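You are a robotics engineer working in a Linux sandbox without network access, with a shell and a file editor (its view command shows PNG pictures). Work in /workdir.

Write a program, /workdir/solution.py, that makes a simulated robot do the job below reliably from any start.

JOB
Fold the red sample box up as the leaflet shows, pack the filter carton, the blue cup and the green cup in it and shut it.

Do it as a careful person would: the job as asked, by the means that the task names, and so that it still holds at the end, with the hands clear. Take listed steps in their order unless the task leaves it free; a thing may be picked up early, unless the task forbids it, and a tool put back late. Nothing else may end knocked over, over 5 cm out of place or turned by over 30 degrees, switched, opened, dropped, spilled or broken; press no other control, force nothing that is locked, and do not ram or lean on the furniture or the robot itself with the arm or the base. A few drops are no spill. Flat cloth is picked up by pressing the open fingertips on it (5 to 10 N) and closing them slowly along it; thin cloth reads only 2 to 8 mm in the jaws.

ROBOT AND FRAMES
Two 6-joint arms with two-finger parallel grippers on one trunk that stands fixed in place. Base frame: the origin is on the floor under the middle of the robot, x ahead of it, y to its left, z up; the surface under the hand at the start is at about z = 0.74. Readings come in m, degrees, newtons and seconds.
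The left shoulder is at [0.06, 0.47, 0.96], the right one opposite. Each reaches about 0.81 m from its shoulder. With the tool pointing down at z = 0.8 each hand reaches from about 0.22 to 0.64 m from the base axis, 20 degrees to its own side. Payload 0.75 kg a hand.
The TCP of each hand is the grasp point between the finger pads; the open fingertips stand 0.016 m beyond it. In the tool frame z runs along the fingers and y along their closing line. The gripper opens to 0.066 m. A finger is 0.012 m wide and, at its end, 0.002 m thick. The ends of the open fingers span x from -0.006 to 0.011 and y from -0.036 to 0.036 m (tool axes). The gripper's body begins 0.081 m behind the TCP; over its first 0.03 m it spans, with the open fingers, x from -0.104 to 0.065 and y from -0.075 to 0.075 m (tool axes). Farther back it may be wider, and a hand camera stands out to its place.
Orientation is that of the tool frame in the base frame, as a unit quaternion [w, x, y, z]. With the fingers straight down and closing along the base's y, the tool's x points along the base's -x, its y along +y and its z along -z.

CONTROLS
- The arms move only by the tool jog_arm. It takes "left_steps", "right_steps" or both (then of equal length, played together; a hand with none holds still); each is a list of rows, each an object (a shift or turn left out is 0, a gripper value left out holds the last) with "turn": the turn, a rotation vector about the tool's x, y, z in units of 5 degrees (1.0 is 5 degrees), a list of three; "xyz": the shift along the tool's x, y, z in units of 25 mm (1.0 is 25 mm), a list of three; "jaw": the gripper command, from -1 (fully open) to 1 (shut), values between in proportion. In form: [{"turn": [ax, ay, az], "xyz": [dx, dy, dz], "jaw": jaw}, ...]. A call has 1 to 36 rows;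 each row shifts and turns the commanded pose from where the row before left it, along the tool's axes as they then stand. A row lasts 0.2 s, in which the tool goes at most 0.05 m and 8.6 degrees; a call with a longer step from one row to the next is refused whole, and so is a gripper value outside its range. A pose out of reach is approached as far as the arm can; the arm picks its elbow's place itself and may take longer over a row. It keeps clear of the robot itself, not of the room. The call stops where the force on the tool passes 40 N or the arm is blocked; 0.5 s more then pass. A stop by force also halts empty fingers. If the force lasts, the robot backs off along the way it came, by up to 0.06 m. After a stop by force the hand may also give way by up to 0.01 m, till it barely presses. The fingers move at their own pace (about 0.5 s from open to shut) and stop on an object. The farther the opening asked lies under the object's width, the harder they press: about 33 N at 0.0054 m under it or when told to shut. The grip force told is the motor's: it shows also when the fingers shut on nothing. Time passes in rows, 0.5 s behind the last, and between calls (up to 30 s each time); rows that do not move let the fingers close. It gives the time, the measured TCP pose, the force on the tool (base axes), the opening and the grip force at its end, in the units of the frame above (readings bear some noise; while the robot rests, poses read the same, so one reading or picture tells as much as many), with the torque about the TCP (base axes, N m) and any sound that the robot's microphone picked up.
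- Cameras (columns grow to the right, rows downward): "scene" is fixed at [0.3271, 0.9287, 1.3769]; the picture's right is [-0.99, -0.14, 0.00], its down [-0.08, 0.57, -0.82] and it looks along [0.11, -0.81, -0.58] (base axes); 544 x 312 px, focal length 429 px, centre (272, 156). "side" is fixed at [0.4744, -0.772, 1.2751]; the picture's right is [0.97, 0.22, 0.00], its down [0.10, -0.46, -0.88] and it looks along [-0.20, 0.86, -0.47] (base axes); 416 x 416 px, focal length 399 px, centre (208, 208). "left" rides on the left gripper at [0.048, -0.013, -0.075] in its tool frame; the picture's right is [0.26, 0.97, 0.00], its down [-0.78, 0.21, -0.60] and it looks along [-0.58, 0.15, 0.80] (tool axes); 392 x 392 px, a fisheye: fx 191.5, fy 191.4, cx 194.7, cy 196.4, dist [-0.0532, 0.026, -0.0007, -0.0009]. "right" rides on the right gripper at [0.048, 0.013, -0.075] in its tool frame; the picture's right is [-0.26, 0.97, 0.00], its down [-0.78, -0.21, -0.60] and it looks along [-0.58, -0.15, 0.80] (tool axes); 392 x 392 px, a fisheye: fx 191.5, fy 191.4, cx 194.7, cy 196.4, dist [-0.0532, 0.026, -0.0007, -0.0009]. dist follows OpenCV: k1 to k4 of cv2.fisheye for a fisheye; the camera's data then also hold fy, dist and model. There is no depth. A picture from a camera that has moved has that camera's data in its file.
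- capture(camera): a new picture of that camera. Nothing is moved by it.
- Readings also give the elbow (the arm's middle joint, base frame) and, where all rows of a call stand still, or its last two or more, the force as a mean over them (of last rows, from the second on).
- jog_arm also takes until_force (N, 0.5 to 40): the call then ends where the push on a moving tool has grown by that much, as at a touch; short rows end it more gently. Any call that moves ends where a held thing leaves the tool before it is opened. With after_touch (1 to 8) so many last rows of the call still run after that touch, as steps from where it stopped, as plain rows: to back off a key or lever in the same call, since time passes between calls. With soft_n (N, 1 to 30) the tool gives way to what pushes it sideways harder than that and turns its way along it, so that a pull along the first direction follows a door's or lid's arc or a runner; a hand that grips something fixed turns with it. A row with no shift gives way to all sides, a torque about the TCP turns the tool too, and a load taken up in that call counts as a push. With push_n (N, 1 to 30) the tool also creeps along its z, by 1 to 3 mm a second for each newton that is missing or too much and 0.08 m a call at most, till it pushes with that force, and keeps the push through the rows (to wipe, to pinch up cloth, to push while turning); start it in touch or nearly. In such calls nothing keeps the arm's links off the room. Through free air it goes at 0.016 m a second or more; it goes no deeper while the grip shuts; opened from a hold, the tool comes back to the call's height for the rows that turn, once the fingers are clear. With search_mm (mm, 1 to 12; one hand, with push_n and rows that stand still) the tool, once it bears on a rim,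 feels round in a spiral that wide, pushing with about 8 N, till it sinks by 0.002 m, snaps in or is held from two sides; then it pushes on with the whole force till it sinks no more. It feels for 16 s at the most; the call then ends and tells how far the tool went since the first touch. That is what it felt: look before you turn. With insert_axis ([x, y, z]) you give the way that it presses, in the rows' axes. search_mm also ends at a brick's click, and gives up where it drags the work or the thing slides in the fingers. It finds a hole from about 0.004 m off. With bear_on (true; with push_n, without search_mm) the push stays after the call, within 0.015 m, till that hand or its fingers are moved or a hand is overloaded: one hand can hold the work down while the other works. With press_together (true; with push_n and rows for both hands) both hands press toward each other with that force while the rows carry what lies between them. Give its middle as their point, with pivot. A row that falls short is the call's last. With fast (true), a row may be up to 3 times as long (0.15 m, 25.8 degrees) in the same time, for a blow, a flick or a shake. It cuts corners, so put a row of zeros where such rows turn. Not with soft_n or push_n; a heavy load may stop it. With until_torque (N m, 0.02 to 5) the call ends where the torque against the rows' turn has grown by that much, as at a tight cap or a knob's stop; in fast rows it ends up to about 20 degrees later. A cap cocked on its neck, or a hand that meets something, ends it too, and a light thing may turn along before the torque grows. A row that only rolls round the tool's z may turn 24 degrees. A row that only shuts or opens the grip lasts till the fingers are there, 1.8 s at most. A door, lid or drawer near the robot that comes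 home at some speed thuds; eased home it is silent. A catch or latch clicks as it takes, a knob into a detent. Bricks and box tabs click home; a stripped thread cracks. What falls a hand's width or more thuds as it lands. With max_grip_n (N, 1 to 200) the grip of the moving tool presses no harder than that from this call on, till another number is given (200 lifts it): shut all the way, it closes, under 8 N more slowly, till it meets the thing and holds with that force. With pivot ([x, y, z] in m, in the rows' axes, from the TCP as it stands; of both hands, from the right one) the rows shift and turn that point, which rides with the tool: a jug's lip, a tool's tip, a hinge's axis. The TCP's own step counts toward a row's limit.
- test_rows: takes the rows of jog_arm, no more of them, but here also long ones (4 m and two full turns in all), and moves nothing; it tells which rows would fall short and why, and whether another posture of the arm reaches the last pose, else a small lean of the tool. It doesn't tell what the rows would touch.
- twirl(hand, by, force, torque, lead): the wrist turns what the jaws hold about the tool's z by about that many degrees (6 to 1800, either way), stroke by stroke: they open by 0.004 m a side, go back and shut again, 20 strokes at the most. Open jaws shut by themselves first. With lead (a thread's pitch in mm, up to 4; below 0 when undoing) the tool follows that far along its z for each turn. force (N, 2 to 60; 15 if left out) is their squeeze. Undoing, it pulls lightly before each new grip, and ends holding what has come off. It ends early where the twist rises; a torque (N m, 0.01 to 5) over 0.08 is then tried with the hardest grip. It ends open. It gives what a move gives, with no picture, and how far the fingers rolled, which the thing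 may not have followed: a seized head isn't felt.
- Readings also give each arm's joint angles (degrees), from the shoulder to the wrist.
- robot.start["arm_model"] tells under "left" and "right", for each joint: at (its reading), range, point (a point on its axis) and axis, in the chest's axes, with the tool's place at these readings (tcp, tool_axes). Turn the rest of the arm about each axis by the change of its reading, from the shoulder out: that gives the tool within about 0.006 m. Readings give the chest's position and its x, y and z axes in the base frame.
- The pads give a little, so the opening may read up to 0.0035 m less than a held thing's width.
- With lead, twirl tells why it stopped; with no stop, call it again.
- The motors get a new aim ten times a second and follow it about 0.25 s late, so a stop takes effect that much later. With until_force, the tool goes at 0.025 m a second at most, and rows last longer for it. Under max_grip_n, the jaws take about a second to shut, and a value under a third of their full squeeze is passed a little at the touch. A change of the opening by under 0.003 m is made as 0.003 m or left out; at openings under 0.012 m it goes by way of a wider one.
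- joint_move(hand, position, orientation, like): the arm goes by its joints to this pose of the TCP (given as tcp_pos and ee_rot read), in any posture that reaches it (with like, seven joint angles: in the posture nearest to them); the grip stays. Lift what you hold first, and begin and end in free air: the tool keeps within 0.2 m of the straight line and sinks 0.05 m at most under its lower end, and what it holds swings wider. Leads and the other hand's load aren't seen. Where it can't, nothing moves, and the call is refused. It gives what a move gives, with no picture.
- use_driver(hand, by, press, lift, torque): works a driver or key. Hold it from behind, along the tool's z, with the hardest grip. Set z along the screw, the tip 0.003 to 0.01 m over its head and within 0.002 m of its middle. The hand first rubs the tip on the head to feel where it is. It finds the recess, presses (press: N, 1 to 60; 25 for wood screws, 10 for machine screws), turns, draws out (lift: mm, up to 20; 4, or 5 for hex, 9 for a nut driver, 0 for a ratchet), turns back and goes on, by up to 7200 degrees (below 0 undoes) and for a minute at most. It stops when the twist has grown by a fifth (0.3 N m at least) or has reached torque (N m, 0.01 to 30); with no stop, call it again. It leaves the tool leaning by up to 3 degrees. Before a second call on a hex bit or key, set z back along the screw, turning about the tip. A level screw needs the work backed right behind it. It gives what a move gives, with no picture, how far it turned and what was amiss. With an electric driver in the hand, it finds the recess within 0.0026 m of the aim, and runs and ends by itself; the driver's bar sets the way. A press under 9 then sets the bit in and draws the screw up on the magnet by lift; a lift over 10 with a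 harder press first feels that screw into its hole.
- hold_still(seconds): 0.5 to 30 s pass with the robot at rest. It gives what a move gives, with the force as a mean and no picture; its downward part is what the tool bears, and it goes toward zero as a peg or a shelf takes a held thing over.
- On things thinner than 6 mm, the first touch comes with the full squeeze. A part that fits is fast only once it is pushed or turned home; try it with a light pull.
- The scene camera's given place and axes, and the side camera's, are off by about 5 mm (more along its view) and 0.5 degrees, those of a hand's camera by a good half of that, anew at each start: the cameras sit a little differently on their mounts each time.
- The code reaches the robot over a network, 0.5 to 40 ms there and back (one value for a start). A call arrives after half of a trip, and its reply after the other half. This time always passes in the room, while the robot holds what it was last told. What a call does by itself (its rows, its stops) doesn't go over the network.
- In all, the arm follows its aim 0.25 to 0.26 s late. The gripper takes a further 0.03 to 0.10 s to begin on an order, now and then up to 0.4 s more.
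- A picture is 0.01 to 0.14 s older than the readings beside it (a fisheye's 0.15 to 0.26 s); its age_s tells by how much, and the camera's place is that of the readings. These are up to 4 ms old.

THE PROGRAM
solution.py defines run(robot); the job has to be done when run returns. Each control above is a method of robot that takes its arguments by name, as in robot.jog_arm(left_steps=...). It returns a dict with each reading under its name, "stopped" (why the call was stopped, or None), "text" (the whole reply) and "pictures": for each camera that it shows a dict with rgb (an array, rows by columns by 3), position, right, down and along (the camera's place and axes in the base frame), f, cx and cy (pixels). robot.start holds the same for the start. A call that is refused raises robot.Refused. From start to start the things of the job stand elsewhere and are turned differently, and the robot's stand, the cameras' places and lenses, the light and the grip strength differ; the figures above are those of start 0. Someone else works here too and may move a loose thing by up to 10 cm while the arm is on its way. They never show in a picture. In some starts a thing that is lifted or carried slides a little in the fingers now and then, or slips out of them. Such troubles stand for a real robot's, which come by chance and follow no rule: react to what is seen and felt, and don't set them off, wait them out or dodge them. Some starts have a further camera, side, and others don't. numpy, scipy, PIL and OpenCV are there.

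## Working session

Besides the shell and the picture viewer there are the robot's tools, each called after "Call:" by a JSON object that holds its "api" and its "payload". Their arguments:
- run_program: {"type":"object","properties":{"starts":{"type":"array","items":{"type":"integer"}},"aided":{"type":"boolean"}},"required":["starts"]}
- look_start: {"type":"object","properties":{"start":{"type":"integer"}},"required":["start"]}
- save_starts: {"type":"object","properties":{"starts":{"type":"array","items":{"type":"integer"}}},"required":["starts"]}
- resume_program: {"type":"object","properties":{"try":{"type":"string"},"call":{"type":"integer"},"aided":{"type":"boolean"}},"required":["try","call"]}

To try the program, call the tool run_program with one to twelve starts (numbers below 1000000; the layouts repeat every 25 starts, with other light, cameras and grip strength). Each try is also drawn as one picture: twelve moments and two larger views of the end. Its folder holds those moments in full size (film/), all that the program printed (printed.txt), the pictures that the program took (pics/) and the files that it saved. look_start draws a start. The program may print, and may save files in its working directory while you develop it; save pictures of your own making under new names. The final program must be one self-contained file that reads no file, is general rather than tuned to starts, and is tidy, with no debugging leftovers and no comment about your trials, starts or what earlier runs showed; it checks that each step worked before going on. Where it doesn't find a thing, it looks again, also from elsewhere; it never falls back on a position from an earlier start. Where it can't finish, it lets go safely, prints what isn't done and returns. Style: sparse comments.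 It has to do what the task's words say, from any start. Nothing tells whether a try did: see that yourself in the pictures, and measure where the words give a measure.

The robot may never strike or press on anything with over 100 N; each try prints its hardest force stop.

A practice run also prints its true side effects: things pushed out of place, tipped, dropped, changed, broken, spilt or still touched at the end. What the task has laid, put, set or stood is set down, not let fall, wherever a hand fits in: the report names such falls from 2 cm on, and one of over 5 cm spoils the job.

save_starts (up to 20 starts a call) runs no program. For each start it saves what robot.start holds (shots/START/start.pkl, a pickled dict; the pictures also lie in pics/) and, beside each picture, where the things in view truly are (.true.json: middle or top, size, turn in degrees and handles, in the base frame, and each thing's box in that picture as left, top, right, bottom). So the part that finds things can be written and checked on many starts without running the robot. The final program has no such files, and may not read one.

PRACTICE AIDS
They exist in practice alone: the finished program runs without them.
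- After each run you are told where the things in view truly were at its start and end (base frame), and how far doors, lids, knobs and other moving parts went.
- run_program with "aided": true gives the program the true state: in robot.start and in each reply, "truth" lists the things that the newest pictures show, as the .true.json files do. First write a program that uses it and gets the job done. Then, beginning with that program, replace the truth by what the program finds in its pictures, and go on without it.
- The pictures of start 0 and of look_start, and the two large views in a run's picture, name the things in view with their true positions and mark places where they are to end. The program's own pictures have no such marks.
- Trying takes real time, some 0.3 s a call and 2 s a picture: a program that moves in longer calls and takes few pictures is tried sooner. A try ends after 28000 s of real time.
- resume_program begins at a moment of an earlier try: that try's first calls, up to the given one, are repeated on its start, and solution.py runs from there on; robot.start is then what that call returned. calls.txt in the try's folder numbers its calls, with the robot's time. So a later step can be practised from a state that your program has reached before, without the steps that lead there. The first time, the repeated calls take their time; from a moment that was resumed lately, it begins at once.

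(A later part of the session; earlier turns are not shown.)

```bash
cd /workdir && cat src/a_base.py src/b_box.py src/c_arm.py
```

```text
"""Folds the red sample box, packs it and shuts it. Lengths are in mm, angles in degrees."""
import copy
import functools
import itertools
import re

import cv2
import numpy as np
from scipy.ndimage import map_coordinates
from scipy.spatial import cKDTree
from scipy.spatial.transform import Rotation

TABLE = 740.0
SIGN = {'left': 1, 'right': -1}
X, Y, Z = np.eye(3)


class Failed(Exception):
    pass


def vec(*a):
    return np.array(a, float)


def unit(v):
    return v / (np.linalg.norm(v, axis=-1, keepdims=True) + 1e-12)


def rot(v):
    return Rotation.from_rotvec(v, degrees=True).as_matrix()


def rotvec(R):
    return Rotation.from_matrix(R).as_rotvec(degrees=True)


def cos_sin(a):
    return np.cos(np.radians(a)), np.sin(np.radians(a))


def rz(a):
    c, s = cos_sin(a)
    return np.array([[c, -s, 0], [s, c, 0], [0, 0, 1]])


def ry(a):
    c, s = cos_sin(a)
    return np.array([[c, 0, s], [0, 1, 0], [-s, 0, c]])


def wrap(a):
    return (a + 180) % 360 - 180


def tool(azimuth, tilt, roll=0):
    """Fingers lean from straight down by tilt toward azimuth, rolled about their own axis."""
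    return rz(azimuth) @ ry(180 - tilt) @ rz(roll)


# ---------------------------------------------------------------- kinematics

UPPER, FORE, HAND, KINK = 305.94, 300.0, 199.7, 11.31


def shoulder(side):
    return vec(60, 470 * side, 960)


def chain(side, q):
    """Points and axes of the six joints, TCP and tool axes."""
    waist = rz(q[0])
    elbow = shoulder(side) + waist @ ry(q[1] + KINK)[:, 2] * UPPER
    fore = waist @ ry(q[1] + q[2]) @ rz(q[3])
    wrist = elbow + fore[:, 2] * FORE
    R = fore @ ry(q[4]) @ rz(q[5])
    points = np.array([shoulder(side), shoulder(side), elbow, wrist, wrist, wrist])
    axes = np.array([Z, waist[:, 1], waist[:, 1], fore[:, 2], fore[:, 1], R[:, 2]])
    return points, axes, wrist + R[:, 2] * HAND, R


def forward(side, q):
    return chain(side, q)[2:]


def inverse(side, p, R):
    d = p - R[:, 2] * HAND - shoulder(side)
    bend = np.arccos(np.clip((d @ d - UPPER ** 2 - FORE ** 2) / (2 * UPPER * FORE), -1, 1))
    lean = np.arctan2(np.hypot(d[0], d[1]), d[2]) - np.arctan2(FORE * np.sin(bend), UPPER + FORE * np.cos(bend))
    waist, lean, bend = np.degrees([np.arctan2(d[1], d[0]), lean, bend])
    M = (rz(waist) @ ry(lean + bend)).T @ R
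    w = np.degrees([np.arctan2(M[1, 2], M[0, 2]), np.arccos(np.clip(M[2, 2], -1, 1)), np.arctan2(M[2, 1], -M[2, 0])])
    return np.r_[waist, lean - KINK, bend + KINK, w]


def jacobian(side, q, point=np.zeros(3)):
    """Shift of a point of the tool (mm) and its turn (degrees) for each degree of the joints."""
    points, axes, p, R = chain(side, q)
    return np.r_[np.radians(np.cross(axes, p + R @ point - points).T), axes.T]


# ---------------------------------------------------------------- pictures

class Camera:
    def __init__(self, picture):
        self.rgb = picture['rgb']
        self.p = np.array(picture['position']) * 1000
        u, _, v = np.linalg.svd(np.array([picture[k] for k in ('right', 'down', 'along')]).T)
        self.R = u @ v
        self.f = vec(picture['f'], picture.get('fy', picture['f']))
        self.c = vec(picture['cx'], picture['cy'])
        self.dist = picture['dist'] if picture.get('model') == 'fisheye' else None

    def bend(self, a):
        return a * (1 + sum(k * a ** (2 * i + 2) for i, k in enumerate(self.dist)))

    def project(self, points, move=None):
        """Pixels of the points; move is a further shift and turn of the camera."""
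        p, R = (self.p, self.R) if move is None else (self.p + move[:3], rot(move[3:]) @ self.R)
        c = (points - p) @ R
        if self.dist is None:
            return self.c + self.f * c[..., :2] / np.maximum(c[..., 2:], 1e-3)
        r = np.linalg.norm(c[..., :2], axis=-1, keepdims=True) + 1e-9
        return self.c + self.f * c[..., :2] / r * self.bend(np.minimum(np.arctan2(r, c[..., 2:]), 1.5))

    def rays(self, pixels):
        m = (pixels - self.c) / self.f
        if self.dist is None:
            return unit(np.concatenate([m, np.ones_like(m[..., :1])], -1)) @ self.R.T
        a = np.linspace(0, 1.6, 400)
        a = np.interp(np.linalg.norm(m, axis=-1, keepdims=True), self.bend(a), a)
        return np.concatenate([unit(m) * np.sin(a), np.cos(a)], -1) @ self.R.T

    def covers(self, pixels, margin=3):
        h, w = self.rgb.shape[:2]
        inside = (pixels >= margin).all(-1) & (pixels < vec(w, h) - 1 - margin).all(-1)
        return inside if self.dist is None else inside & (np.linalg.norm(pixels - self.c, axis=-1) < 193 - margin)

    def move(self, move):
        self.p, self.R = self.p + move[:3], rot(move[3:]) @ self.R


def sample(image, pixels):
    return map_coordinates(image, [pixels[..., 1], pixels[..., 0]], order=1, mode='nearest')


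def along(corners, spacing, closed=False):
    """Evenly spread points of a polyline, with its direction at each."""
    corners = np.array(corners, float)
    points, ways = [], []
    for a, b in zip(corners, np.roll(corners, -1, 0) if closed else corners[1:]):
        n = int(round(np.linalg.norm(b - a) / spacing))
        points += [a + (b - a) * (i + 0.5) / n for i in range(n)]
        ways += [unit(b - a)] * n
    return np.array(points), np.array(ways)


def normals(camera, points, ways, outward, move=None):
    pixels = camera.project(points, move)
    t = unit(camera.project(points + ways, move) - pixels)
    n = np.c_[t[:, 1], -t[:, 0]]
    return pixels, n * np.sign(((camera.project(points + outward, move) - pixels) * n).sum(1, keepdims=True))


def find_drops(image, pixels, n, reach):
    """Where the image falls most steeply along each normal, and by how much."""
    s = np.arange(-reach - 1, reach + 1.01, 0.25)
    profile = sample(image, pixels[:, None] + n[:, None] * s[:, None])
    drop = profile[:, :-8] - profile[:, 8:]
    return pixels + n * s[4:-4][drop.argmax(1)][:, None], drop.max(1)


def robust_step(residual, x, scale, prior, rounds=3):
    """Gauss-Newton with outliers played down; prior is the expected size of each unknown."""
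    for _ in range(rounds):
        r = residual(x)
        J = np.array([(residual(x + d * 0.01) - r) / 0.01 for d in np.eye(len(x))]).T
        w = 1 / (1 + (r / scale) ** 2) / scale ** 2
        H = J.T @ (J * w[:, None])
        x = x - np.linalg.solve(H + np.diag(1 / prior ** 2), J.T @ (w * r) + x / prior ** 2)
    return x, H


# ---------------------------------------------------------------- the box
# Box frame: origin under the middle of the base, x toward the lid, y to the left.

CARD = 3.0


def mirrored(half):
    return list(half) + [(x, -y) for x, y in half[::-1]]


def make_panels():
    """name: (parent, point of the crease, way from the crease to the free edge, flat outline)"""
    panels = {
        'base': (None, (0, 0), (1, 0), mirrored([(-64.1, 91.2), (64, 91.2)])),
        'front': ('base', (-64.1, 0), (-1, 0), mirrored([(-113.3, 92.7), (-64.1, 92.7)])),
        'top': ('front', (-113.3, 0), (-1, 0), mirrored([(-119.3, 90), (-113.3, 90)])),
        'inner': ('top', (-119.3, 0), (-1, 0), mirrored([(-166.2, 86.5), (-119.3, 89.2)])),
        'back': ('base', (64, 0), (1, 0), mirrored([(64, 92.7), (113, 92.7)])),
        'lid': ('back', (113, 0), (1, 0), mirrored([(113, 88), (231, 88)])),
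        'flap': ('lid', (231, 0), (1, 0), mirrored([(231, 82.6), (272.5, 71.4)]))}
    for s in (1, -1):
        for name, parent, at, way, outline in (
                ('side', 'base', (0, 91.2), (0, 1), [(-60.8, 91.2), (-60.8, 141), (60.8, 141), (60.8, 91.2)]),
                ('front ear', ('side', s), (-60.8, 117), (-1, 0),
                 [(-60.8, 94.5), (-120.7, 94.5), (-120.7, 129), (-100, 139.3), (-60.8, 139.3)]),
                ('back ear', ('side', s), (60.8, 117), (1, 0),
                 [(60.8, 139.3), (97.5, 139.3), (117.8, 129), (117.8, 94.5), (60.8, 94.5)]),
                ('wing', 'lid', (171, 86.7), (0, 1),
                 [(119.5, 86.7), (121.2, 94), (126.2, 102.5), (142.3, 117.6), (164, 128.5), (209.4, 128.5), (224.7, 86.7)])):
            panels[name, s] = parent, at * vec(1, s), way * vec(1, s), np.array(outline)[::s] * (1, s)
    return {k: (parent, np.r_[at, CARD / 2], np.r_[way, 0.0], np.array(outline, float))
            for k, (parent, at, way, outline) in panels.items()}


PANELS = make_panels()
OUTLINE = np.array(mirrored([
    (-166.2, 32.5), (-169.3, 33.5), (-169.3, 66), (-166.2, 67.3), (-166.2, 86.5), (-120.7, 89.2), (-120.7, 129),
    (-100, 139.3), (-61, 139.3), (-61, 140.9), (61, 140.9), (61, 139.3), (97.5, 139.3), (117.8, 129), (117.8, 94.5),
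    (119.5, 87), (121.2, 94), (126.2, 102.5), (142.3, 117.6), (164, 128.5), (209.4, 128.5), (224.2, 88.4),
    (231.4, 88.4), (231.4, 82.6), (272.5, 71.4)]))
RIM, RIM_WAY = along(np.c_[OUTLINE, np.full(len(OUTLINE), CARD)], 5, closed=True)
RIM, RIM_WAY = (a[(abs(abs(RIM[:, 0]) - 119) > 3) | (abs(RIM[:, 1]) > 97)] for a in (RIM, RIM_WAY))
RIM_OUT = np.cross(Z, RIM_WAY)


class Box:
    def __init__(self, x, y, yaw):
        self.pose = vec(x, y, yaw)
        self.angles = dict.fromkeys(PANELS, 0.0)

    @property
    def R(self):
        return rz(self.pose[2])

    def world(self, *point):
        """Base-frame place of a point, or of an array of points, given in the box frame."""
        return np.squeeze(np.array(point, float)) @ self.R.T + vec(*self.pose[:2], TABLE)

    def local(self, points):
        return (points - vec(*self.pose[:2], TABLE)) @ self.R

    def frames(self, angles=None):
        """For each panel the turn and shift that take its flat points into the base frame."""
        angles = {**self.angles, **(angles or {})}
        frames = {None: (self.R, self.world(0, 0, 0))}
        for name, (parent, at, way, _) in PANELS.items():
            R, t = frames[parent]
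            fold = rot(np.cross(way, Z) * angles[name]) if angles[name] else np.eye(3)
            frames[name] = R @ fold, t + R @ (at - fold @ at)
        return frames

    def point(self, name, reach, slide=0.0, above=0.0, angles=None):
        """A point of a panel: reach from its crease, slide along it, above its inner face."""
        _, at, way, _ = PANELS[name]
        R, t = self.frames(angles)[name]
        return R @ (at + way * reach + abs(np.cross(way, Z)) * slide + Z * above) + t

    def distance(self, points, angles=None, skip=()):
        frames, nearest = self.frames(angles), np.inf
        for name, (_, _, _, outline) in PANELS.items():
            if name not in skip:
                R, t = frames[name]
                nearest = np.minimum(nearest, block_distance((points - t) @ R, np.r_[outline.min(0), 0],
                                                             np.r_[outline.max(0), CARD]))
        return nearest


def block_distance(points, low, high):
    d = np.maximum(low - points, points - high)
    return np.linalg.norm(np.maximum(d, 0), axis=-1) + np.minimum(d.max(-1), 0)


def redness(rgb):
    f = cv2.GaussianBlur(rgb.astype(np.float32), (0, 0), 0.7)
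    return (f[..., 0] - f[..., 1]) / (f[..., 0] + f[..., 1] + 30)


def sight_blank(camera, box, search=7):
    """The move of the camera that lays the flat blank's outline on its picture, and how firmly it is known."""
    red, light = redness(camera.rgb), camera.rgb.max(2).astype(np.float32)
    points, ways, out = box.world(RIM), RIM_WAY @ box.R.T, RIM_OUT @ box.R.T
    seen = np.where(light > 0.45 * np.median(light[60:250, 100:290]), red, np.nan)
    pixels, n = normals(camera, points[::3], ways[::3], out[::3])
    pairs = camera.p + 100 * camera.rays(np.array([pixels - 4 * n, pixels + 4 * n]))
    steps = np.arange(-search, search + 0.1, 1.4)
    best, move = -1, None
    for turn in np.stack(np.meshgrid(steps, steps, steps[::2]), -1).reshape(-1, 3):
        trial = np.r_[0, 0, 0, camera.R @ turn]
        inner, outer = sample(seen, camera.project(pairs, trial))
        score = np.nansum(np.clip(inner - outer, -0.15, 0.15))
        if score > best:
            best, move = score, trial
    for reach in (10, 7, 5, 3, 2):
        pixels, n = normals(camera, points, ways, out, move)
        edge, drop = find_drops(red, pixels, n, reach)
        good = (drop > 0.07) & np.isfinite(sample(seen, edge + 3 * n)) & camera.covers(edge)
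        if good.sum() < 50:
            return None

        def residual(m):
            return ((camera.project(points[good], m) - edge[good]) * n[good]).sum(1)
        move, firmness = robust_step(residual, move, reach / 4, vec(30, 30, 30, 10, 10, 10))
    return (move, firmness) if (np.abs(residual(move)) < 0.7).sum() >= 50 else None


class Item:
    def __init__(self, name, size, pose):
        self.name, self.size, self.pose, self.z = name, vec(*size), vec(*pose), TABLE
        self.round = size[0] == size[1]

    def distance(self, points):
        local = (points - vec(*self.pose[:2], self.z)) @ rz(self.pose[2])
        if self.round:
            local = np.stack([np.hypot(local[..., 0], local[..., 1]), 0 * local[..., 1], local[..., 2]], -1)
        return block_distance(local, self.size * (-0.5, -0.5, 0), self.size * (0.5, 0.5, 1))


SIZES = {'filter carton': (75, 36, 30), 'blue cup': (42, 42, 32), 'green cup': (52, 52, 29)}


# ---------------------------------------------------------------- the arms

OPEN = 66.0
DEAD_BAND = vec(0.12, 0.8, 0.43, 0.2, 0.22, 0.15)
SAG = vec(0, 1.0, 0.5, 0, 0, 0)
GIVE = vec(0.7, 0.2, 0.2, 0.3, 0.05, 0.3)  # degrees for each N m
BLOCKS = np.array([((-22, -78, -95), (22, 78, -70)), ((40, -28, -95), (65, 28, -70)),
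                   ((-120, -21, -135), (-35, 21, -90)), ((-35, -35, -230), (35, 35, -95))])
FINGER_EDGES = (([(-1.2, 33.3, 11.7), (-15.9, 37, -30.3)], (-1, -1, 0)),
                ([(1.9, 33, 14.7), (6.9, 33, 14.7)], (0, -1, 1)),
                ([(9.6, 37, 11.7), (15, 46.3, -13.3)], (1, 0, 0.5)))


def tip(finger=0, gap=OPEN):
    """The end of the finger on the tool's +y or -y side, or (0) the middle between them."""
    return vec(4.5, finger * (gap / 2 + 1), 16.2)


@functools.lru_cache(None)
def finger_points(finger, gap, spacing):
    """Points on the four edges of a finger, in the tool frame."""
    rings = [[(x, finger * (gap / 2 + y), z) for x in xs for y in ys]
             for z, xs, ys in ((16.2, (0, 10), (0, 2)), (-28, (-16, 20), (4, 22)), (-68, (-27, 30), (7, 28)))]
    return np.vstack([rings[0]] + [along(edge, spacing)[0] for edge in zip(*rings)])


@functools.lru_cache(None)
def hull(gap):
    """Points on the outside of the gripper, in the tool frame."""
    points = [*finger_points(1, gap, 10), *finger_points(-1, gap, 10)]
    for low, high in BLOCKS:
        axes = [np.linspace(a, b, 2 + (b - a) // 30) for a, b in zip(low, high)]
        points += list(np.stack(np.meshgrid(*axes), -1).reshape(-1, 3))
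    return np.array(points)


class Way:
    """A pose to pass: the tool's point `at` lies at p. push is a force to exert there, gap the jaws' opening."""

    def __init__(self, p, R, at=(0, 0, 0), push=(0, 0, 0), gap=None):
        self.at, self.R, self.push, self.gap = vec(*at), R, vec(*push), gap
        self.tcp = p - R @ self.at

    @property
    def point(self):
        return self.tcp + self.R @ self.at

    def shifted(self, shift, push=(0, 0, 0)):
        return Way(self.point + shift, self.R, self.at, push, self.gap)


class Arm:
    def __init__(self, name, reply):
        self.name, self.side = name, SIGN[name]
        self.offsets = np.zeros(18)  # of the joints, the shoulder's place and turn, the camera's place and turn
        self.gap, self.middle, self.holding = OPEN, SAG.copy(), None
        self.read(reply)
        p, R = forward(self.side, self.q)
        camera = Camera(reply['pictures'][name])
        self.mount = vec(48.1, -12.8 * self.side, -74.9), R.T @ camera.R
        self.restart()

    def read(self, reply):
        turn = Rotation.from_quat(np.roll(reply[self.name + '_ee_rot'], -1)).as_matrix()
        self.q = inverse(self.side, np.array(reply[self.name + '_tcp_pos']) * 1000, turn)
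        self.force = np.array(reply[self.name + '_force'])
        self.width = reply[self.name + '_gripper_width'] * 1000

    def restart(self):
        self.sent, self.aim = self.q, self.q
        self.heading, self.run, self.push, self.at = np.zeros(6), np.zeros(6), np.zeros(3), np.zeros(3)

    def pose(self, q=None, offsets=None):
        """Where the TCP truly is at these joint readings."""
        o = self.offsets if offsets is None else offsets
        p, R = forward(self.side, (self.q if q is None else q) + o[:6])
        lean, pivot = rot(o[9:12]), shoulder(self.side)
        return lean @ (p - pivot) + pivot + o[6:9], lean @ R

    def joints(self, p, R):
        o = self.offsets
        lean, pivot = rot(o[9:12]), shoulder(self.side)
        return inverse(self.side, (p - pivot - o[6:9]) @ lean + pivot, lean.T @ R) - o[:6]

    def camera_pose(self, q=None, offsets=None):
        o = self.offsets if offsets is None else offsets
        p, R = self.pose(q, o)
        return p + R @ (self.mount[0] + o[12:15]), R @ rot(o[15:]) @ self.mount[1]

    def where(self, at):
        p, R = self.pose()
        return p + R @ at

    def body(self, q=None, gap=None):
        p, R = self.pose(self.aim if q is None else q)
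        return p + hull(self.gap if gap is None else gap) @ R.T

    def row(self, q, gap, push=np.zeros(3), at=np.zeros(3)):
        """The next row toward joint readings q, led by what friction, sag and the push will take off it."""
        step, self.aim, self.gap, self.push, self.at = q - self.aim, q, gap, push, at
        self.heading = np.clip(self.heading + step / 0.08, -1, 1)
        self.run = np.where(self.run * step >= 0, self.run + step, step)
        torque = np.degrees(jacobian(self.side, q, at)[:3].T @ push) / 1000
        p0, R0 = forward(self.side, self.sent)
        self.sent = q + DEAD_BAND * self.heading - self.middle + GIVE * torque
        p, R = forward(self.side, self.sent)
        return {'xyz': (R0.T @ (p - p0) / 25).tolist(), 'turn': (rotvec(R0.T @ R) / 5).tolist(),
                'jaw': float(1 - 2 * self.gap / OPEN)}

    def learn(self):
        """After a move through free air: where the joints come to rest beside their aim."""
        rest = np.clip(self.q - self.sent + DEAD_BAND * self.heading, SAG - 1, SAG + 1)
        self.middle += 0.6 * (rest - self.middle) * (abs(self.run) > 0.5)

    def correct(self):
        """Leads the joints on that rest beside their aim."""
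        miss = self.q - self.aim
        off = abs(miss) > 0.07
        self.middle = np.clip(self.middle + miss * off * 0.8, SAG - 1, SAG + 1)
        self.heading = np.where(off, -np.sign(miss), self.heading)

    def fit_fingers(self, cameras):
        """The camera's shift on its mount, from where the open fingers stand in its pictures."""
        light = np.percentile([c.rgb.max(2) for c in cameras], 75, axis=0).astype(np.float32)
        dark = -np.log(cv2.GaussianBlur(light, (0, 0), 0.7) + 10)
        camera = copy.copy(cameras[0])
        camera.p, camera.R = self.mount
        points, ways, out = [], [], []
        for flip in (vec(1, 1, 1), vec(1, -1, 1)):
            for (a, b), side in FINGER_EDGES:
                points += list(np.linspace(a, b, 8) * flip)
                ways += [unit(np.subtract(b, a)) * flip] * 8
                out += [side * flip] * 8
        points, ways, out = np.array(points), np.array(ways), np.array(out)
        shifts = np.stack(np.meshgrid(*[np.arange(-9, 9.1, 1.5)] * 3), -1).reshape(-1, 1, 3)
        pixels, n = camera.project(points - shifts), normals(camera, points, ways, out)[1]
        contrast = np.clip(sample(dark, pixels - 2 * n) - sample(dark, pixels + 2 * n), 0, 0.5)
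        move = np.r_[shifts[contrast.sum(1).argmax(), 0], 0, 0, 0]
        for reach in (4, 3, 2):
            pixels, n = normals(camera, points, ways, out, move)
            edge, drop = find_drops(dark, pixels, n, reach)
            move, firmness = robust_step(lambda m: ((camera.project(points, m) - edge) * n).sum(1)[drop > 0.15],
                                         move, reach / 4, vec(3, 3, 3, 0.3, 0.3, 0.3))
        return move, firmness


def apart(a, b):
    """The room between two grippers, each given as TCP, axes and opening."""
    room = np.inf
    for (p, R, gap), (other, turn, opening) in ((a, b), (b, a)):
        points = (other + hull(opening) @ turn.T - p) @ R
        jaws = [((-w, -gap / 2 - d, low), (w, gap / 2 + d, high)) for w, d, low, high in ((28, 28, -70, -20), (17, 17, -20, 16))]
        room = min(room, *(block_distance(points, *np.array(block)).min() for block in [*BLOCKS, *jaws]))
    return room


def strain(q):
    """How many degrees the joints are beyond their comfortable range."""
    return max(0, 32 - q[2], q[2] - 150, abs(q[3]) - 130, 14 - q[4], q[4] - 118, abs(q[5]) - 168, q[1] - 64)


def weights(firmness, slack):
    """Turns an error into standard deviations, given how firmly it was measured and the model's own slack."""
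    return np.linalg.cholesky(np.linalg.inv(np.linalg.inv(firmness + 1e-6 * np.eye(6)) + np.diag(slack ** 2))).T


OFFSET_SIZES = 2 * vec(0.7, 0.5, 0.5, 3, 3, 3, 3, 3, 2, 0.25, 0.25, 0.01, 3, 3, 3, 0.3, 0.3, 0.3)


def calibrate(arms, views, fingers, pose):
    """Fits the arms' offsets and the blank's pose to views: (arm, readings, camera in the box frame, weights)."""
    def residual(x):
        offsets, box = dict(zip(arms, x[:36].reshape(2, 18))), Box(*pose + x[36:])
        out = [W @ (offsets[arm][12:] - move) for arm, (move, W) in fingers.items()]
        for arm, q, (p, R), W in views:
            cp, cR = arm.camera_pose(q, offsets[arm])
            out.append(W @ np.r_[cp - box.world(p), rotvec(cR @ (box.R @ R).T)])
        return np.concatenate(out)
    x = np.r_[arms[0].offsets, arms[1].offsets, 0, 0, 0]
    for scale in (20, 6, 2):
        x, _ = robust_step(residual, x, scale, np.r_[OFFSET_SIZES, OFFSET_SIZES, 50, 50, 50], 2)
    arms[0].offsets, arms[1].offsets = x[:36].reshape(2, 18)
    return pose + x[36:], np.linalg.norm(residual(x)[12:].reshape(-1, 6), axis=1)
```

```bash
cd /workdir && cat src/d_map.py src/e_robot.py src/g_job.py
```

```text
# ---------------------------------------------------------------- the table from above

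CELL = 5.0
GROUND = np.stack([*np.mgrid[0:900:CELL, -650:650:CELL], np.full((180, 260), TABLE)], -1)


def ground_view(camera, height=0.0):
    """The picture laid on the table's plane, and where it shows that plane rather than the dark robot."""
    pixels = camera.project(GROUND + Z * height).astype(np.float32)
    rgb = cv2.remap(cv2.GaussianBlur(camera.rgb, (0, 0), 0.8), pixels[..., 0], pixels[..., 1], cv2.INTER_LINEAR)
    shown = camera.covers(pixels)
    middle = shown & (abs(GROUND[..., 0] - 450) < 200) & (abs(GROUND[..., 1] + 50) < 350)
    if middle.sum() < 100:
        return rgb, shown & False, middle
    shown &= rgb.max(2) > 0.5 * np.percentile(rgb.max(2)[middle], 70)
    return rgb, shown, shown & middle


def find_blank(cameras):
    """Rough pose of the flat blank, or None."""
    votes, count = 0, 1e-3
    for camera in cameras:
        rgb, shown, middle = ground_view(camera)
        if middle.any():
            red = redness(rgb)
            table = min(np.percentile(red[middle], 25), 0.15)
            votes, count = votes + np.clip((red - table - 0.14) / 0.08, -1, 1) * shown, count + shown
    votes = np.pad((votes / np.maximum(count, 1) + 0 * GROUND[..., 0]).astype(np.float32), 60)
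    best, pose = 0.35, None
    for yaw in range(-180, 180, 3):
        inside = np.zeros((121, 121), np.uint8)
        cv2.fillPoly(inside, [np.int32((OUTLINE @ rz(yaw)[:2, :2].T / CELL + 60)[:, ::-1] * 8)], 1, shift=3)
        ring = cv2.dilate(inside, np.ones((15, 15))) - inside
        score = cv2.matchTemplate(votes, np.float32(inside / inside.sum() - ring / ring.sum()) / 2, cv2.TM_CCORR)
        if score.max() > best:
            best, pose = score.max(), np.r_[GROUND[np.unravel_index(score.argmax(), score.shape)][:2], yaw]
    return pose


# ---------------------------------------------------------------- moving

PLATE = vec(-300, -700, 775), vec(178, 700, 835)
VIEWS = ((0, 0, 0), (-25, 15, 70), (0, 30, 110), (20, 10, -40), (-35, 35, -90), (-35, 15, -130))


class Stopped(Failed):
    pass


class Hands:
    """Both arms, what stands round them, and moves that keep clear of it."""
    carrying = False

    def __init__(self, robot):
        self.robot, self.sounds = robot, ''
        self.left, self.right = self.arms = [Arm(name, robot.start) for name in SIGN]
        self.box, self.stand, self.items = None, None, {}

    def other(self, arm):
        return self.left if arm is self.right else self.right

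    def take(self, reply):
        for arm in self.arms:
            arm.read(reply)
        self.sounds += str(reply.get('sound') or '')
        return reply

    def wait(self, seconds):
        self.take(self.robot.hold_still(seconds=seconds))

    def picture(self, arm):
        camera = Camera(self.robot.capture(camera=arm.name)['pictures'][arm.name])
        camera.p, camera.R = arm.camera_pose()
        return camera

    def send(self, steps, rest=0, **options):
        """Plays each arm's steps (joints, opening, push, point pushed with), then rest rows that stand still."""
        steps = {arm: s + [s[-1]] * rest for arm, s in steps.items()}
        done, count = 0, len(next(iter(steps.values())))
        for _ in range(30):
            rows = {arm.name + '_steps': [arm.row(*step) for step in s[done:done + 36]] for arm, s in steps.items()}
            stopped = self.take(self.robot.jog_arm(**rows, **options))['stopped']
            if stopped:
                # A stop drops the commands of both arms. Card that gives way in the jaws causes one, too.
                steps = {arm: steps.get(arm) or [(arm.aim, arm.gap, arm.push, arm.at)] * count for arm in self.arms}
                for arm in self.arms:
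                    arm.restart()
                if 'left the tool' not in stopped or self.carrying:
                    break
            done += max(int(re.search(r'row (\d+)', stopped + ' row 1')[1]) - 1, 0) if stopped else 36
            if done >= count:
                return
        raise Stopped(stopped)

    def move(self, paths, pace=12, rest=0):
        """Takes each arm straight through its list of ways, pace mm a row."""
        steps = {arm: [(arm.aim, arm.gap, arm.push)] for arm in paths}
        for ways in zip(*paths.values()):
            legs = [(arm, way, *arm.pose(steps[arm][-1][0]), *steps[arm][-1][1:3]) for arm, way in zip(paths, ways)]
            n = max(max(1, np.linalg.norm(way.tcp - p) / pace, np.linalg.norm(rotvec(R.T @ way.R)) / 5,
                        np.linalg.norm(way.push - push) / 4) for _, way, p, R, _, push in legs)
            for t in np.linspace(0, 1, int(np.ceil(n)) + 1)[1:]:
                for arm, way, p, R, gap, push in legs:
                    turn, point = R @ rot(rotvec(R.T @ way.R) * t), p + R @ way.at
                    q = arm.joints(point + (way.point - point) * t - turn @ way.at, turn)
                    opening = gap if way.gap is None else gap + (way.gap - gap) * t
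                    steps[arm].append((q, opening, push + (way.push - push) * t, way.at))
        self.send({arm: s[1:] for arm, s in steps.items()}, rest)

    def settle(self, arm, within=1.0):
        for _ in range(4):
            if np.linalg.norm(arm.pose()[0] - arm.pose(arm.aim)[0]) < within:
                break
            arm.correct()
            self.send({arm: [(arm.aim, arm.gap)]}, 1)

    def room_distance(self, points):
        near = block_distance(points, *PLATE)
        if self.stand is None:
            for corner in (vec(440, 10, 0), vec(550, -90, 0)):
                near = np.minimum(near, block_distance(points, corner, vec(1000, 800, TABLE + 270)))
        else:
            beside = map_coordinates(self.stand, ((points - GROUND[0, 0])[..., :2] / CELL).T, order=1, mode='nearest')
            near = np.minimum(near, np.maximum(beside.T, points[..., 2] - TABLE - 270))
        for item in self.items.values():
            near = np.minimum(near, item.distance(points))
        return near

    def clearance(self, arm, q):
        points, other = arm.body(q), self.other(arm)
        return min(points[:, 2].min() - TABLE, self.room_distance(points).min(), self.box.distance(points).min(),
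                   apart((*arm.pose(q), arm.gap), (*other.pose(other.aim), other.gap)))

    def travel(self, arm, way, rest=0):
        """Through free air to a way, by the joints and over whatever lies between."""
        if way.gap is not None and way.gap < arm.gap:
            arm.gap = way.gap
        ends = [arm.pose(arm.aim), (way.tcp, way.R)]
        home = unit((shoulder(arm.side) - way.tcp) * [1, 1, 0])
        best, route = -np.inf, None
        for shift in (0 * Z, 40 * Z, 80 * Z, 140 * Z, 80 * Z + 80 * home, 200 * Z + 60 * home):
            stops = [arm.aim, *(arm.joints(p + shift, R) for p, R in ends), arm.joints(*ends[1])]
            path = np.vstack([np.linspace(a, b, 2 + int(self.rows_between(arm, a, b)))[1:]
                              for a, b in zip(stops, stops[1:]) if abs(b - a).max() > 1e-3] or [stops[-1]])
            room = [self.clearance(arm, q) for q in [arm.aim, *path]]
            score = min(room) - min(room[0], room[-1], 20) - 5 * max(0, 15 - path[:, 2].min())
            if score > best:
                best, route = score, path
            if score > -1:
                break
        steps = [(q, arm.gap) for q in route]
        if way.gap is not None and way.gap != arm.gap:
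            steps += [(route[-1], way.gap)] * 3
        self.send({arm: steps}, rest)
        arm.learn()

    @staticmethod
    def rows_between(arm, a, b):
        v = np.array([jacobian(arm.side, q) @ (b - a) for q in (a, (a + b) / 2, b)])
        return max(np.linalg.norm(v[:, :3], axis=1).max() / 30, np.linalg.norm(v[:, 3:], axis=1).max() / 6.5,
                   abs(b - a).max() / 7)

    def park(self, arm):
        self.travel(arm, Way(vec(290, 310 * arm.side, 950), tool(-40 * arm.side, 0), gap=OPEN))

    def reachable(self, arm, ways):
        return all(strain(arm.joints(way.tcp, way.R)) == 0 for way in ways)

    def view_of(self, arm, R, points, heights=(110, 150)):
        """A clear pose, turned as R, from which the hand's camera sees most of the points."""
        camera = copy.copy(self.lens[arm.name])
        centre, best, choice = points.mean(0), -np.inf, None
        for dx, dy, z in itertools.product(range(-200, 121, 40), range(-80, 241, 40), heights):
            way = Way(vec(centre[0] + dx, centre[1] + dy * arm.side, TABLE + z), R, gap=OPEN)
            camera.p, camera.R = way.tcp + R @ arm.mount[0], R @ arm.mount[1]
            pixels = camera.project(points)
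            seen = camera.covers(pixels, 15) & ((pixels[:, 1] < 140) | (abs(pixels[:, 0] - 195) < 60))
            score = (seen * np.minimum(1, 230 / np.linalg.norm(points - camera.p, axis=1)) ** 2).mean()
            if score > best and self.reachable(arm, [way]) and self.clearance(arm, arm.joints(way.tcp, R)) > 35:
                best, choice = score, way
        return choice

    def survey(self):
        """Finds the flat blank and measures the arms' errors against its outline."""
        cameras = [Camera(p) for p in self.robot.start['pictures'].values()]
        self.lens = {name: Camera(self.robot.start['pictures'][name]) for name in SIGN}
        pose = find_blank(cameras)
        self.box = Box(*pose)
        for arm in self.arms:
            way = Way(vec(290, 310 * arm.side, 1000), tool(-40 * arm.side, 0))
            self.take(self.robot.joint_move(hand=arm.name, position=(way.tcp / 1000).tolist(),
                                            orientation=np.roll(Rotation.from_matrix(way.R).as_quat(), 1).tolist()))
            arm.restart()
            arm.sent = inverse(arm.side, way.tcp, way.R)
        shots = []
        for arm in self.arms:
            for turn, tilt, roll in VIEWS:
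                way = self.view_of(arm, tool((turn - 50) * arm.side, tilt, roll * arm.side), self.box.world(RIM))
                if way:
                    self.travel(arm, way, rest=3)
                    shots.append((arm, arm.q, self.picture(arm)))
            self.park(arm)
        fingers = {}
        for arm in self.arms:
            move, firmness = arm.fit_fingers([camera for a, _, camera in shots if a is arm])
            fingers[arm] = move, weights(firmness, vec(0.4, 0.4, 0.4, 0.1, 0.1, 0.1))
        for search in (10, 3):
            views = []
            for arm, q, camera in shots:
                camera.p, camera.R = arm.camera_pose(q)
                found = sight_blank(camera, self.box, search)
                if found:
                    camera.move(found[0])
                    views.append((arm, q, (self.box.local(camera.p), self.box.R.T @ camera.R),
                                  weights(found[1], vec(0.4, 0.4, 0.4, 0.08, 0.08, 0.08))))
            self.box.pose, misfit = calibrate(self.arms, views, fingers, self.box.pose)
            log('cal', pose, self.box.pose, misfit)


# ---------------------------------------------------------------- folding

FORK = 30.0
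# front wall, wall top, inner wall, tool's tilt, opening, push (below 0: room to the card)
FIRST_ROLL = ((92, 9, 8, 20, OPEN, 8), (90, 22, 12, 20, OPEN, 8), (84, 42, 14, 20, OPEN, 5), (79, 62, 16, 20, OPEN, 5),
              (76, 82, 18, 20, OPEN, 5), (66, 66, 16, 20, OPEN, 2), (53, 50, 12, 20, OPEN, -5))
SECOND_ROLL = ((48, 40, 14, 20, 50, -12), (52, 46, 14, 20, 50, 0), (62, 60, 16, 20, 50, 2), (72, 72, 18, 20, 50, 3),
               (80, 82, 22, 18, 50, 4), (85, 88, 30, 12, 46, 5), (87, 92, 42, 6, 37, 5), (88, 92, 58, 0, 28, 4),
               (90, 92, 70, 0, 19, 0))


def fingers(finger, gap):
    return np.vstack([finger_points(f, gap, 2) for f in ((finger,) if finger else (1, -1))])


def resting(point, R, finger=0, gap=0.0):
    """The way in which a fingertip stands on a level face at the point."""
    way = Way(point, R, tip(finger, gap), gap=gap)
    way.tcp[2] += point[2] - (way.tcp + fingers(finger, gap) @ R.T)[:, 2].min()
    return way


class Job(Hands):
    def turned(self, azimuth, tilt, roll=0, side=1):
        return tool(self.box.pose[2] + azimuth * side, tilt, roll * side)

    def against(self, name, angles, R, finger, gap, reach, slide=0.0, push=0.0, off=0.0):
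        """The way in which a finger bears on the outer face of a panel folded to these angles."""
        turn, shift = self.box.frames(angles)[name]
        way = Way(self.box.point(name, reach, slide, -CARD / 2, angles), R, tip(finger, gap), turn[:, 2] * push, gap)
        flat, outline = (way.tcp + fingers(finger, gap) @ R.T - shift) @ turn, PANELS[name][3]
        over = ((flat[:, :2] > outline.min(0)) & (flat[:, :2] < outline.max(0))).all(1)
        way.tcp -= turn[:, 2] * (flat[over, 2].max(initial=0) + off)
        return way

    def best_hold(self, arm, spots, work):
        """The way to press on one of the spots that leaves most room to the other hand's work."""
        best, choice = -np.inf, None
        work = [(way.tcp, way.R, way.gap) for way in work]
        for spot, azimuth, tilt, roll in itertools.product(spots, (-35, -60, -85, -110), (15, 25, 35), (0, 90, -90)):
            way = resting(self.box.world(*spot), self.turned(azimuth, tilt, roll, arm.side))
            if self.reachable(arm, [way]):
                points = way.tcp + hull(0.0) @ way.R.T
                room = min(self.box.distance(points, skip=['base']).min() + 10, self.room_distance(points).min(), 30)
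                for other in work:
                    if room - tilt / 10 > best:
                        room = min(room, apart((way.tcp, way.R, 0.0), other))
                if room - tilt / 10 > best:
                    best, choice = room - tilt / 10, way
                    info = *spot, azimuth, tilt, roll, room
        log('hold', *info)
        return choice

    def hold(self, arm, way, force=15):
        arm.holding = way
        self.travel(arm, way.shifted(Z * 20))
        self.move({arm: [way.shifted(Z * 3)]}, 6)
        self.settle(arm, 1.5)
        self.move({arm: [way.shifted(0, -Z * force)]}, 3)

    def release(self, arm):
        way = Way(arm.where(arm.holding.at), arm.holding.R, arm.holding.at)
        self.move({arm: [way, way.shifted(20 * Z)]}, 8)

    def scoop(self, arm, crease, edge, inward, R, finger, top, force, lift):
        """Raises a flat panel by friction: a fingertip pushes hard on its edge and follows it up."""
        box, other = self.box, self.other(arm)
        self.travel(arm, resting(box.world(*edge, 20) - 6 * box.R @ inward, R, finger, FORK))
        self.look(arm)
        inward, force = box.R @ inward, box.R @ force
        start = resting(box.world(*edge, 0), R, finger, FORK)
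        self.move({arm: [start.shifted(4 * Z - 5 * inward)]}, 6)
        self.settle(arm, 1.5)
        self.move({arm: [start.shifted(-5 * inward, -5 * Z)]}, 3)
        table = arm.where(start.at)[2] - start.point[2]
        self.say('table', arm)
        self.move({arm: [start.shifted(table * Z, -3 * Z), start.shifted(table * Z, force - 3 * Z)],
                   other: [other.holding.shifted(0, -18 * Z - force * k) for k in (0, 0.5)]}, 3, 1)
        self.say('push', arm, other)
        slip = (arm.where(start.at) - start.point) * (1, 1, 0) + table * Z
        hinge, axis = box.point(crease, 0), box.R @ np.cross(PANELS[crease][2], Z)
        ways = [start.shifted(slip, force)]
        for angle in np.arange(4, top + 1, 4):
            turn = rot(axis * angle)
            ways.append(Way(hinge + slip + turn @ (start.point - hinge), R, start.at,
                            turn @ (force + Z * lift * min(1, angle / 10))))
        for i in range(0, len(ways), 3):
            self.move({arm: ways[i:i + 3]}, 3)
            self.say('lifted', arm)
        self.move({arm: [ways[-1].shifted(0)], other: [other.holding.shifted(0, -15 * Z)]}, 5)
        self.move({arm: [start.shifted(Z * (ways[-1].point[2] - TABLE) - 6 * inward),
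                         start.shifted((table + 5) * Z - 6 * inward)]}, 7)
        self.say('off', arm)

    def pinching(self, name, angles, reach, slide, end, flip, gap):
        """The way in which the jaws straddle a panel, pointing along its crease from one end."""
        turn, way = self.box.frames(angles)[name][0], PANELS[name][2]
        x, z = turn @ way * flip, turn @ abs(np.cross(way, Z)) * -end
        return Way(self.box.point(name, reach, slide * end, 0, angles), np.c_[x, np.cross(z, x), z], tip(0, 0), gap=gap)

    def grip(self, arm, gap, force=200):
        self.send({arm: [(arm.aim, gap, arm.push, arm.at)]}, 2, max_grip_n=force)

    def clamp(self, arm, target):
        """Takes a panel between the jaws; target gives the way for the box as last seen."""
        way = target()
        way.gap = FORK
        self.travel(arm, way.shifted(-40 * way.R[:, 2]))
        self.look(arm)
        way = target()
        self.move({arm: [way.shifted(-32 * way.R[:, 2]), way]}, 8)
        self.settle(arm)
        self.grip(arm, 0)

    def unclamp(self, arm):
        self.grip(arm, 20)
        p, R = arm.pose(arm.aim)
        self.move({arm: [Way(p - 40 * R[:, 2], R)]})

    def twist(self, arm, name, reach, slide, end, flip):
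        def at(angle):
            return self.pinching(name, {name: angle}, reach, slide, end, flip, None)
        self.clamp(arm, lambda: at(self.box.angles[name]))
        self.say('shut', arm)
        self.move({arm: [at(a) for a in range(10, 146, 15)]})
        self.say('over', arm, self.other(arm))
        self.wait(10)
        self.move({arm: [at(a) for a in range(130, 80, -15)]})
        self.unclamp(arm)
        self.say('out', arm)

    def fold_ear(self, arm, kind):
        other, far = self.other(arm), 1 if kind == 'front ear' else -1

        def wall():
            name = ('side', other.side)
            R = rot(self.box.R @ Y * 10 * far) @ self.turned(-90, 90 - self.box.angles[name], -90, other.side)
            return Way(self.box.point(name, 28, 38 * far), R, tip(0, 0))
        self.clamp(other, wall)
        self.twist(arm, (kind, arm.side), 38, 3, arm.side, -1)
        self.unclamp(other)

    def raising(self, arm):
        return [self.against('inner', {'front': front, 'top': 3, 'inner': 3}, self.turned(azimuth, tilt, -90, arm.side),
                             arm.side, OPEN, reach, slide * arm.side, 3)
                for front, azimuth, tilt, reach, slide in (
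                    (12, -90, 50, 26, 75), (25, -80, 45, 28, 72), (40, -60, 38, 30, 66), (55, -40, 30, 33, 58),
                    (70, -20, 24, 36, 50), (80, 0, 20, 37, 44), (90, 0, 20, 37, 44))]

    def rolling(self, arm, finger, reach, stops):
        return [self.against('inner', {'front': front, 'top': top, 'inner': inner}, self.turned(0, tilt, -90, arm.side),
                             finger * arm.side, float(gap), reach, 44 * arm.side, max(push, 0), max(-push, 0))
                for front, top, inner, tilt, gap, push in stops]

    def get_under(self, arm, spot, pivot, pitch):
        """The other hand tips the box about a line across it, so that a finger gets under a flat panel."""
        other = self.other(arm)
        self.clamp(other, lambda: self.side_wall(other))
        level, hinge, turn = self.side_wall(other), self.box.world(pivot, 0, 0), rot(self.box.R @ Y * pitch)
        way = resting(self.box.world(*spot, 3), self.turned(-90, 50, -90, arm.side), arm.side, OPEN)
        outside = way.shifted(self.box.R @ Y * 30 * arm.side + 3 * Z)
        self.travel(arm, outside.shifted(20 * Z))
        self.move({arm: [outside], other: [Way(hinge + turn @ (level.point - hinge), turn @ level.R, level.at)]}, 5)
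        self.settle(arm, 1.5)
        self.say('tipped', arm, other)
        self.move({arm: [way]}, 5)
        self.move({other: [level]}, 5)
        self.say('lowered', arm, other)
        self.unclamp(other)

    def shift_item(self, arm, name, pose, azimuth, tilt):
        item = self.items.pop(name)
        R = tool(azimuth, tilt)
        start = Way(vec(*item.pose[:2], TABLE + 7), R, tip(0, 0), gap=OPEN)
        self.travel(arm, start.shifted(-45 * R[:, 2]))
        self.move({arm: [start]}, 8)
        self.settle(arm)
        self.grip(arm, 0)
        self.say('got', arm)
        end = Way(vec(*pose[:2], TABLE + 7), rz(pose[2]) @ R, tip(0, 0))
        start.gap = None
        self.move({arm: [start.shifted(10 * Z), end.shifted(10 * Z)]}, 15)
        self.move({arm: [end]}, 4)
        self.grip(arm, OPEN)
        self.move({arm: [end.shifted(-45 * end.R[:, 2])]})

    def shift_box(self, arm, wall, pose):
        """Slides the box to the pose by a wall."""
        self.clamp(arm, wall)
        start, ways = self.box.pose.copy(), []
        for t in np.linspace(0, 1, 6)[1:]:
            self.box.pose = start + (pose - start) * t
            ways.append(wall())
        self.move({arm: ways}, 8)
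        self.settle(arm)
        self.say('moved', arm)
        self.unclamp(arm)

    def side_wall(self, arm, x=0, pitch=0):
        name = ('side', arm.side)
        R = rot(self.box.R @ Y * pitch) @ self.turned(-90, 90 - self.box.angles[name], -90, arm.side)
        return Way(self.box.point(name, 28, x), R, tip(0, 0))
```

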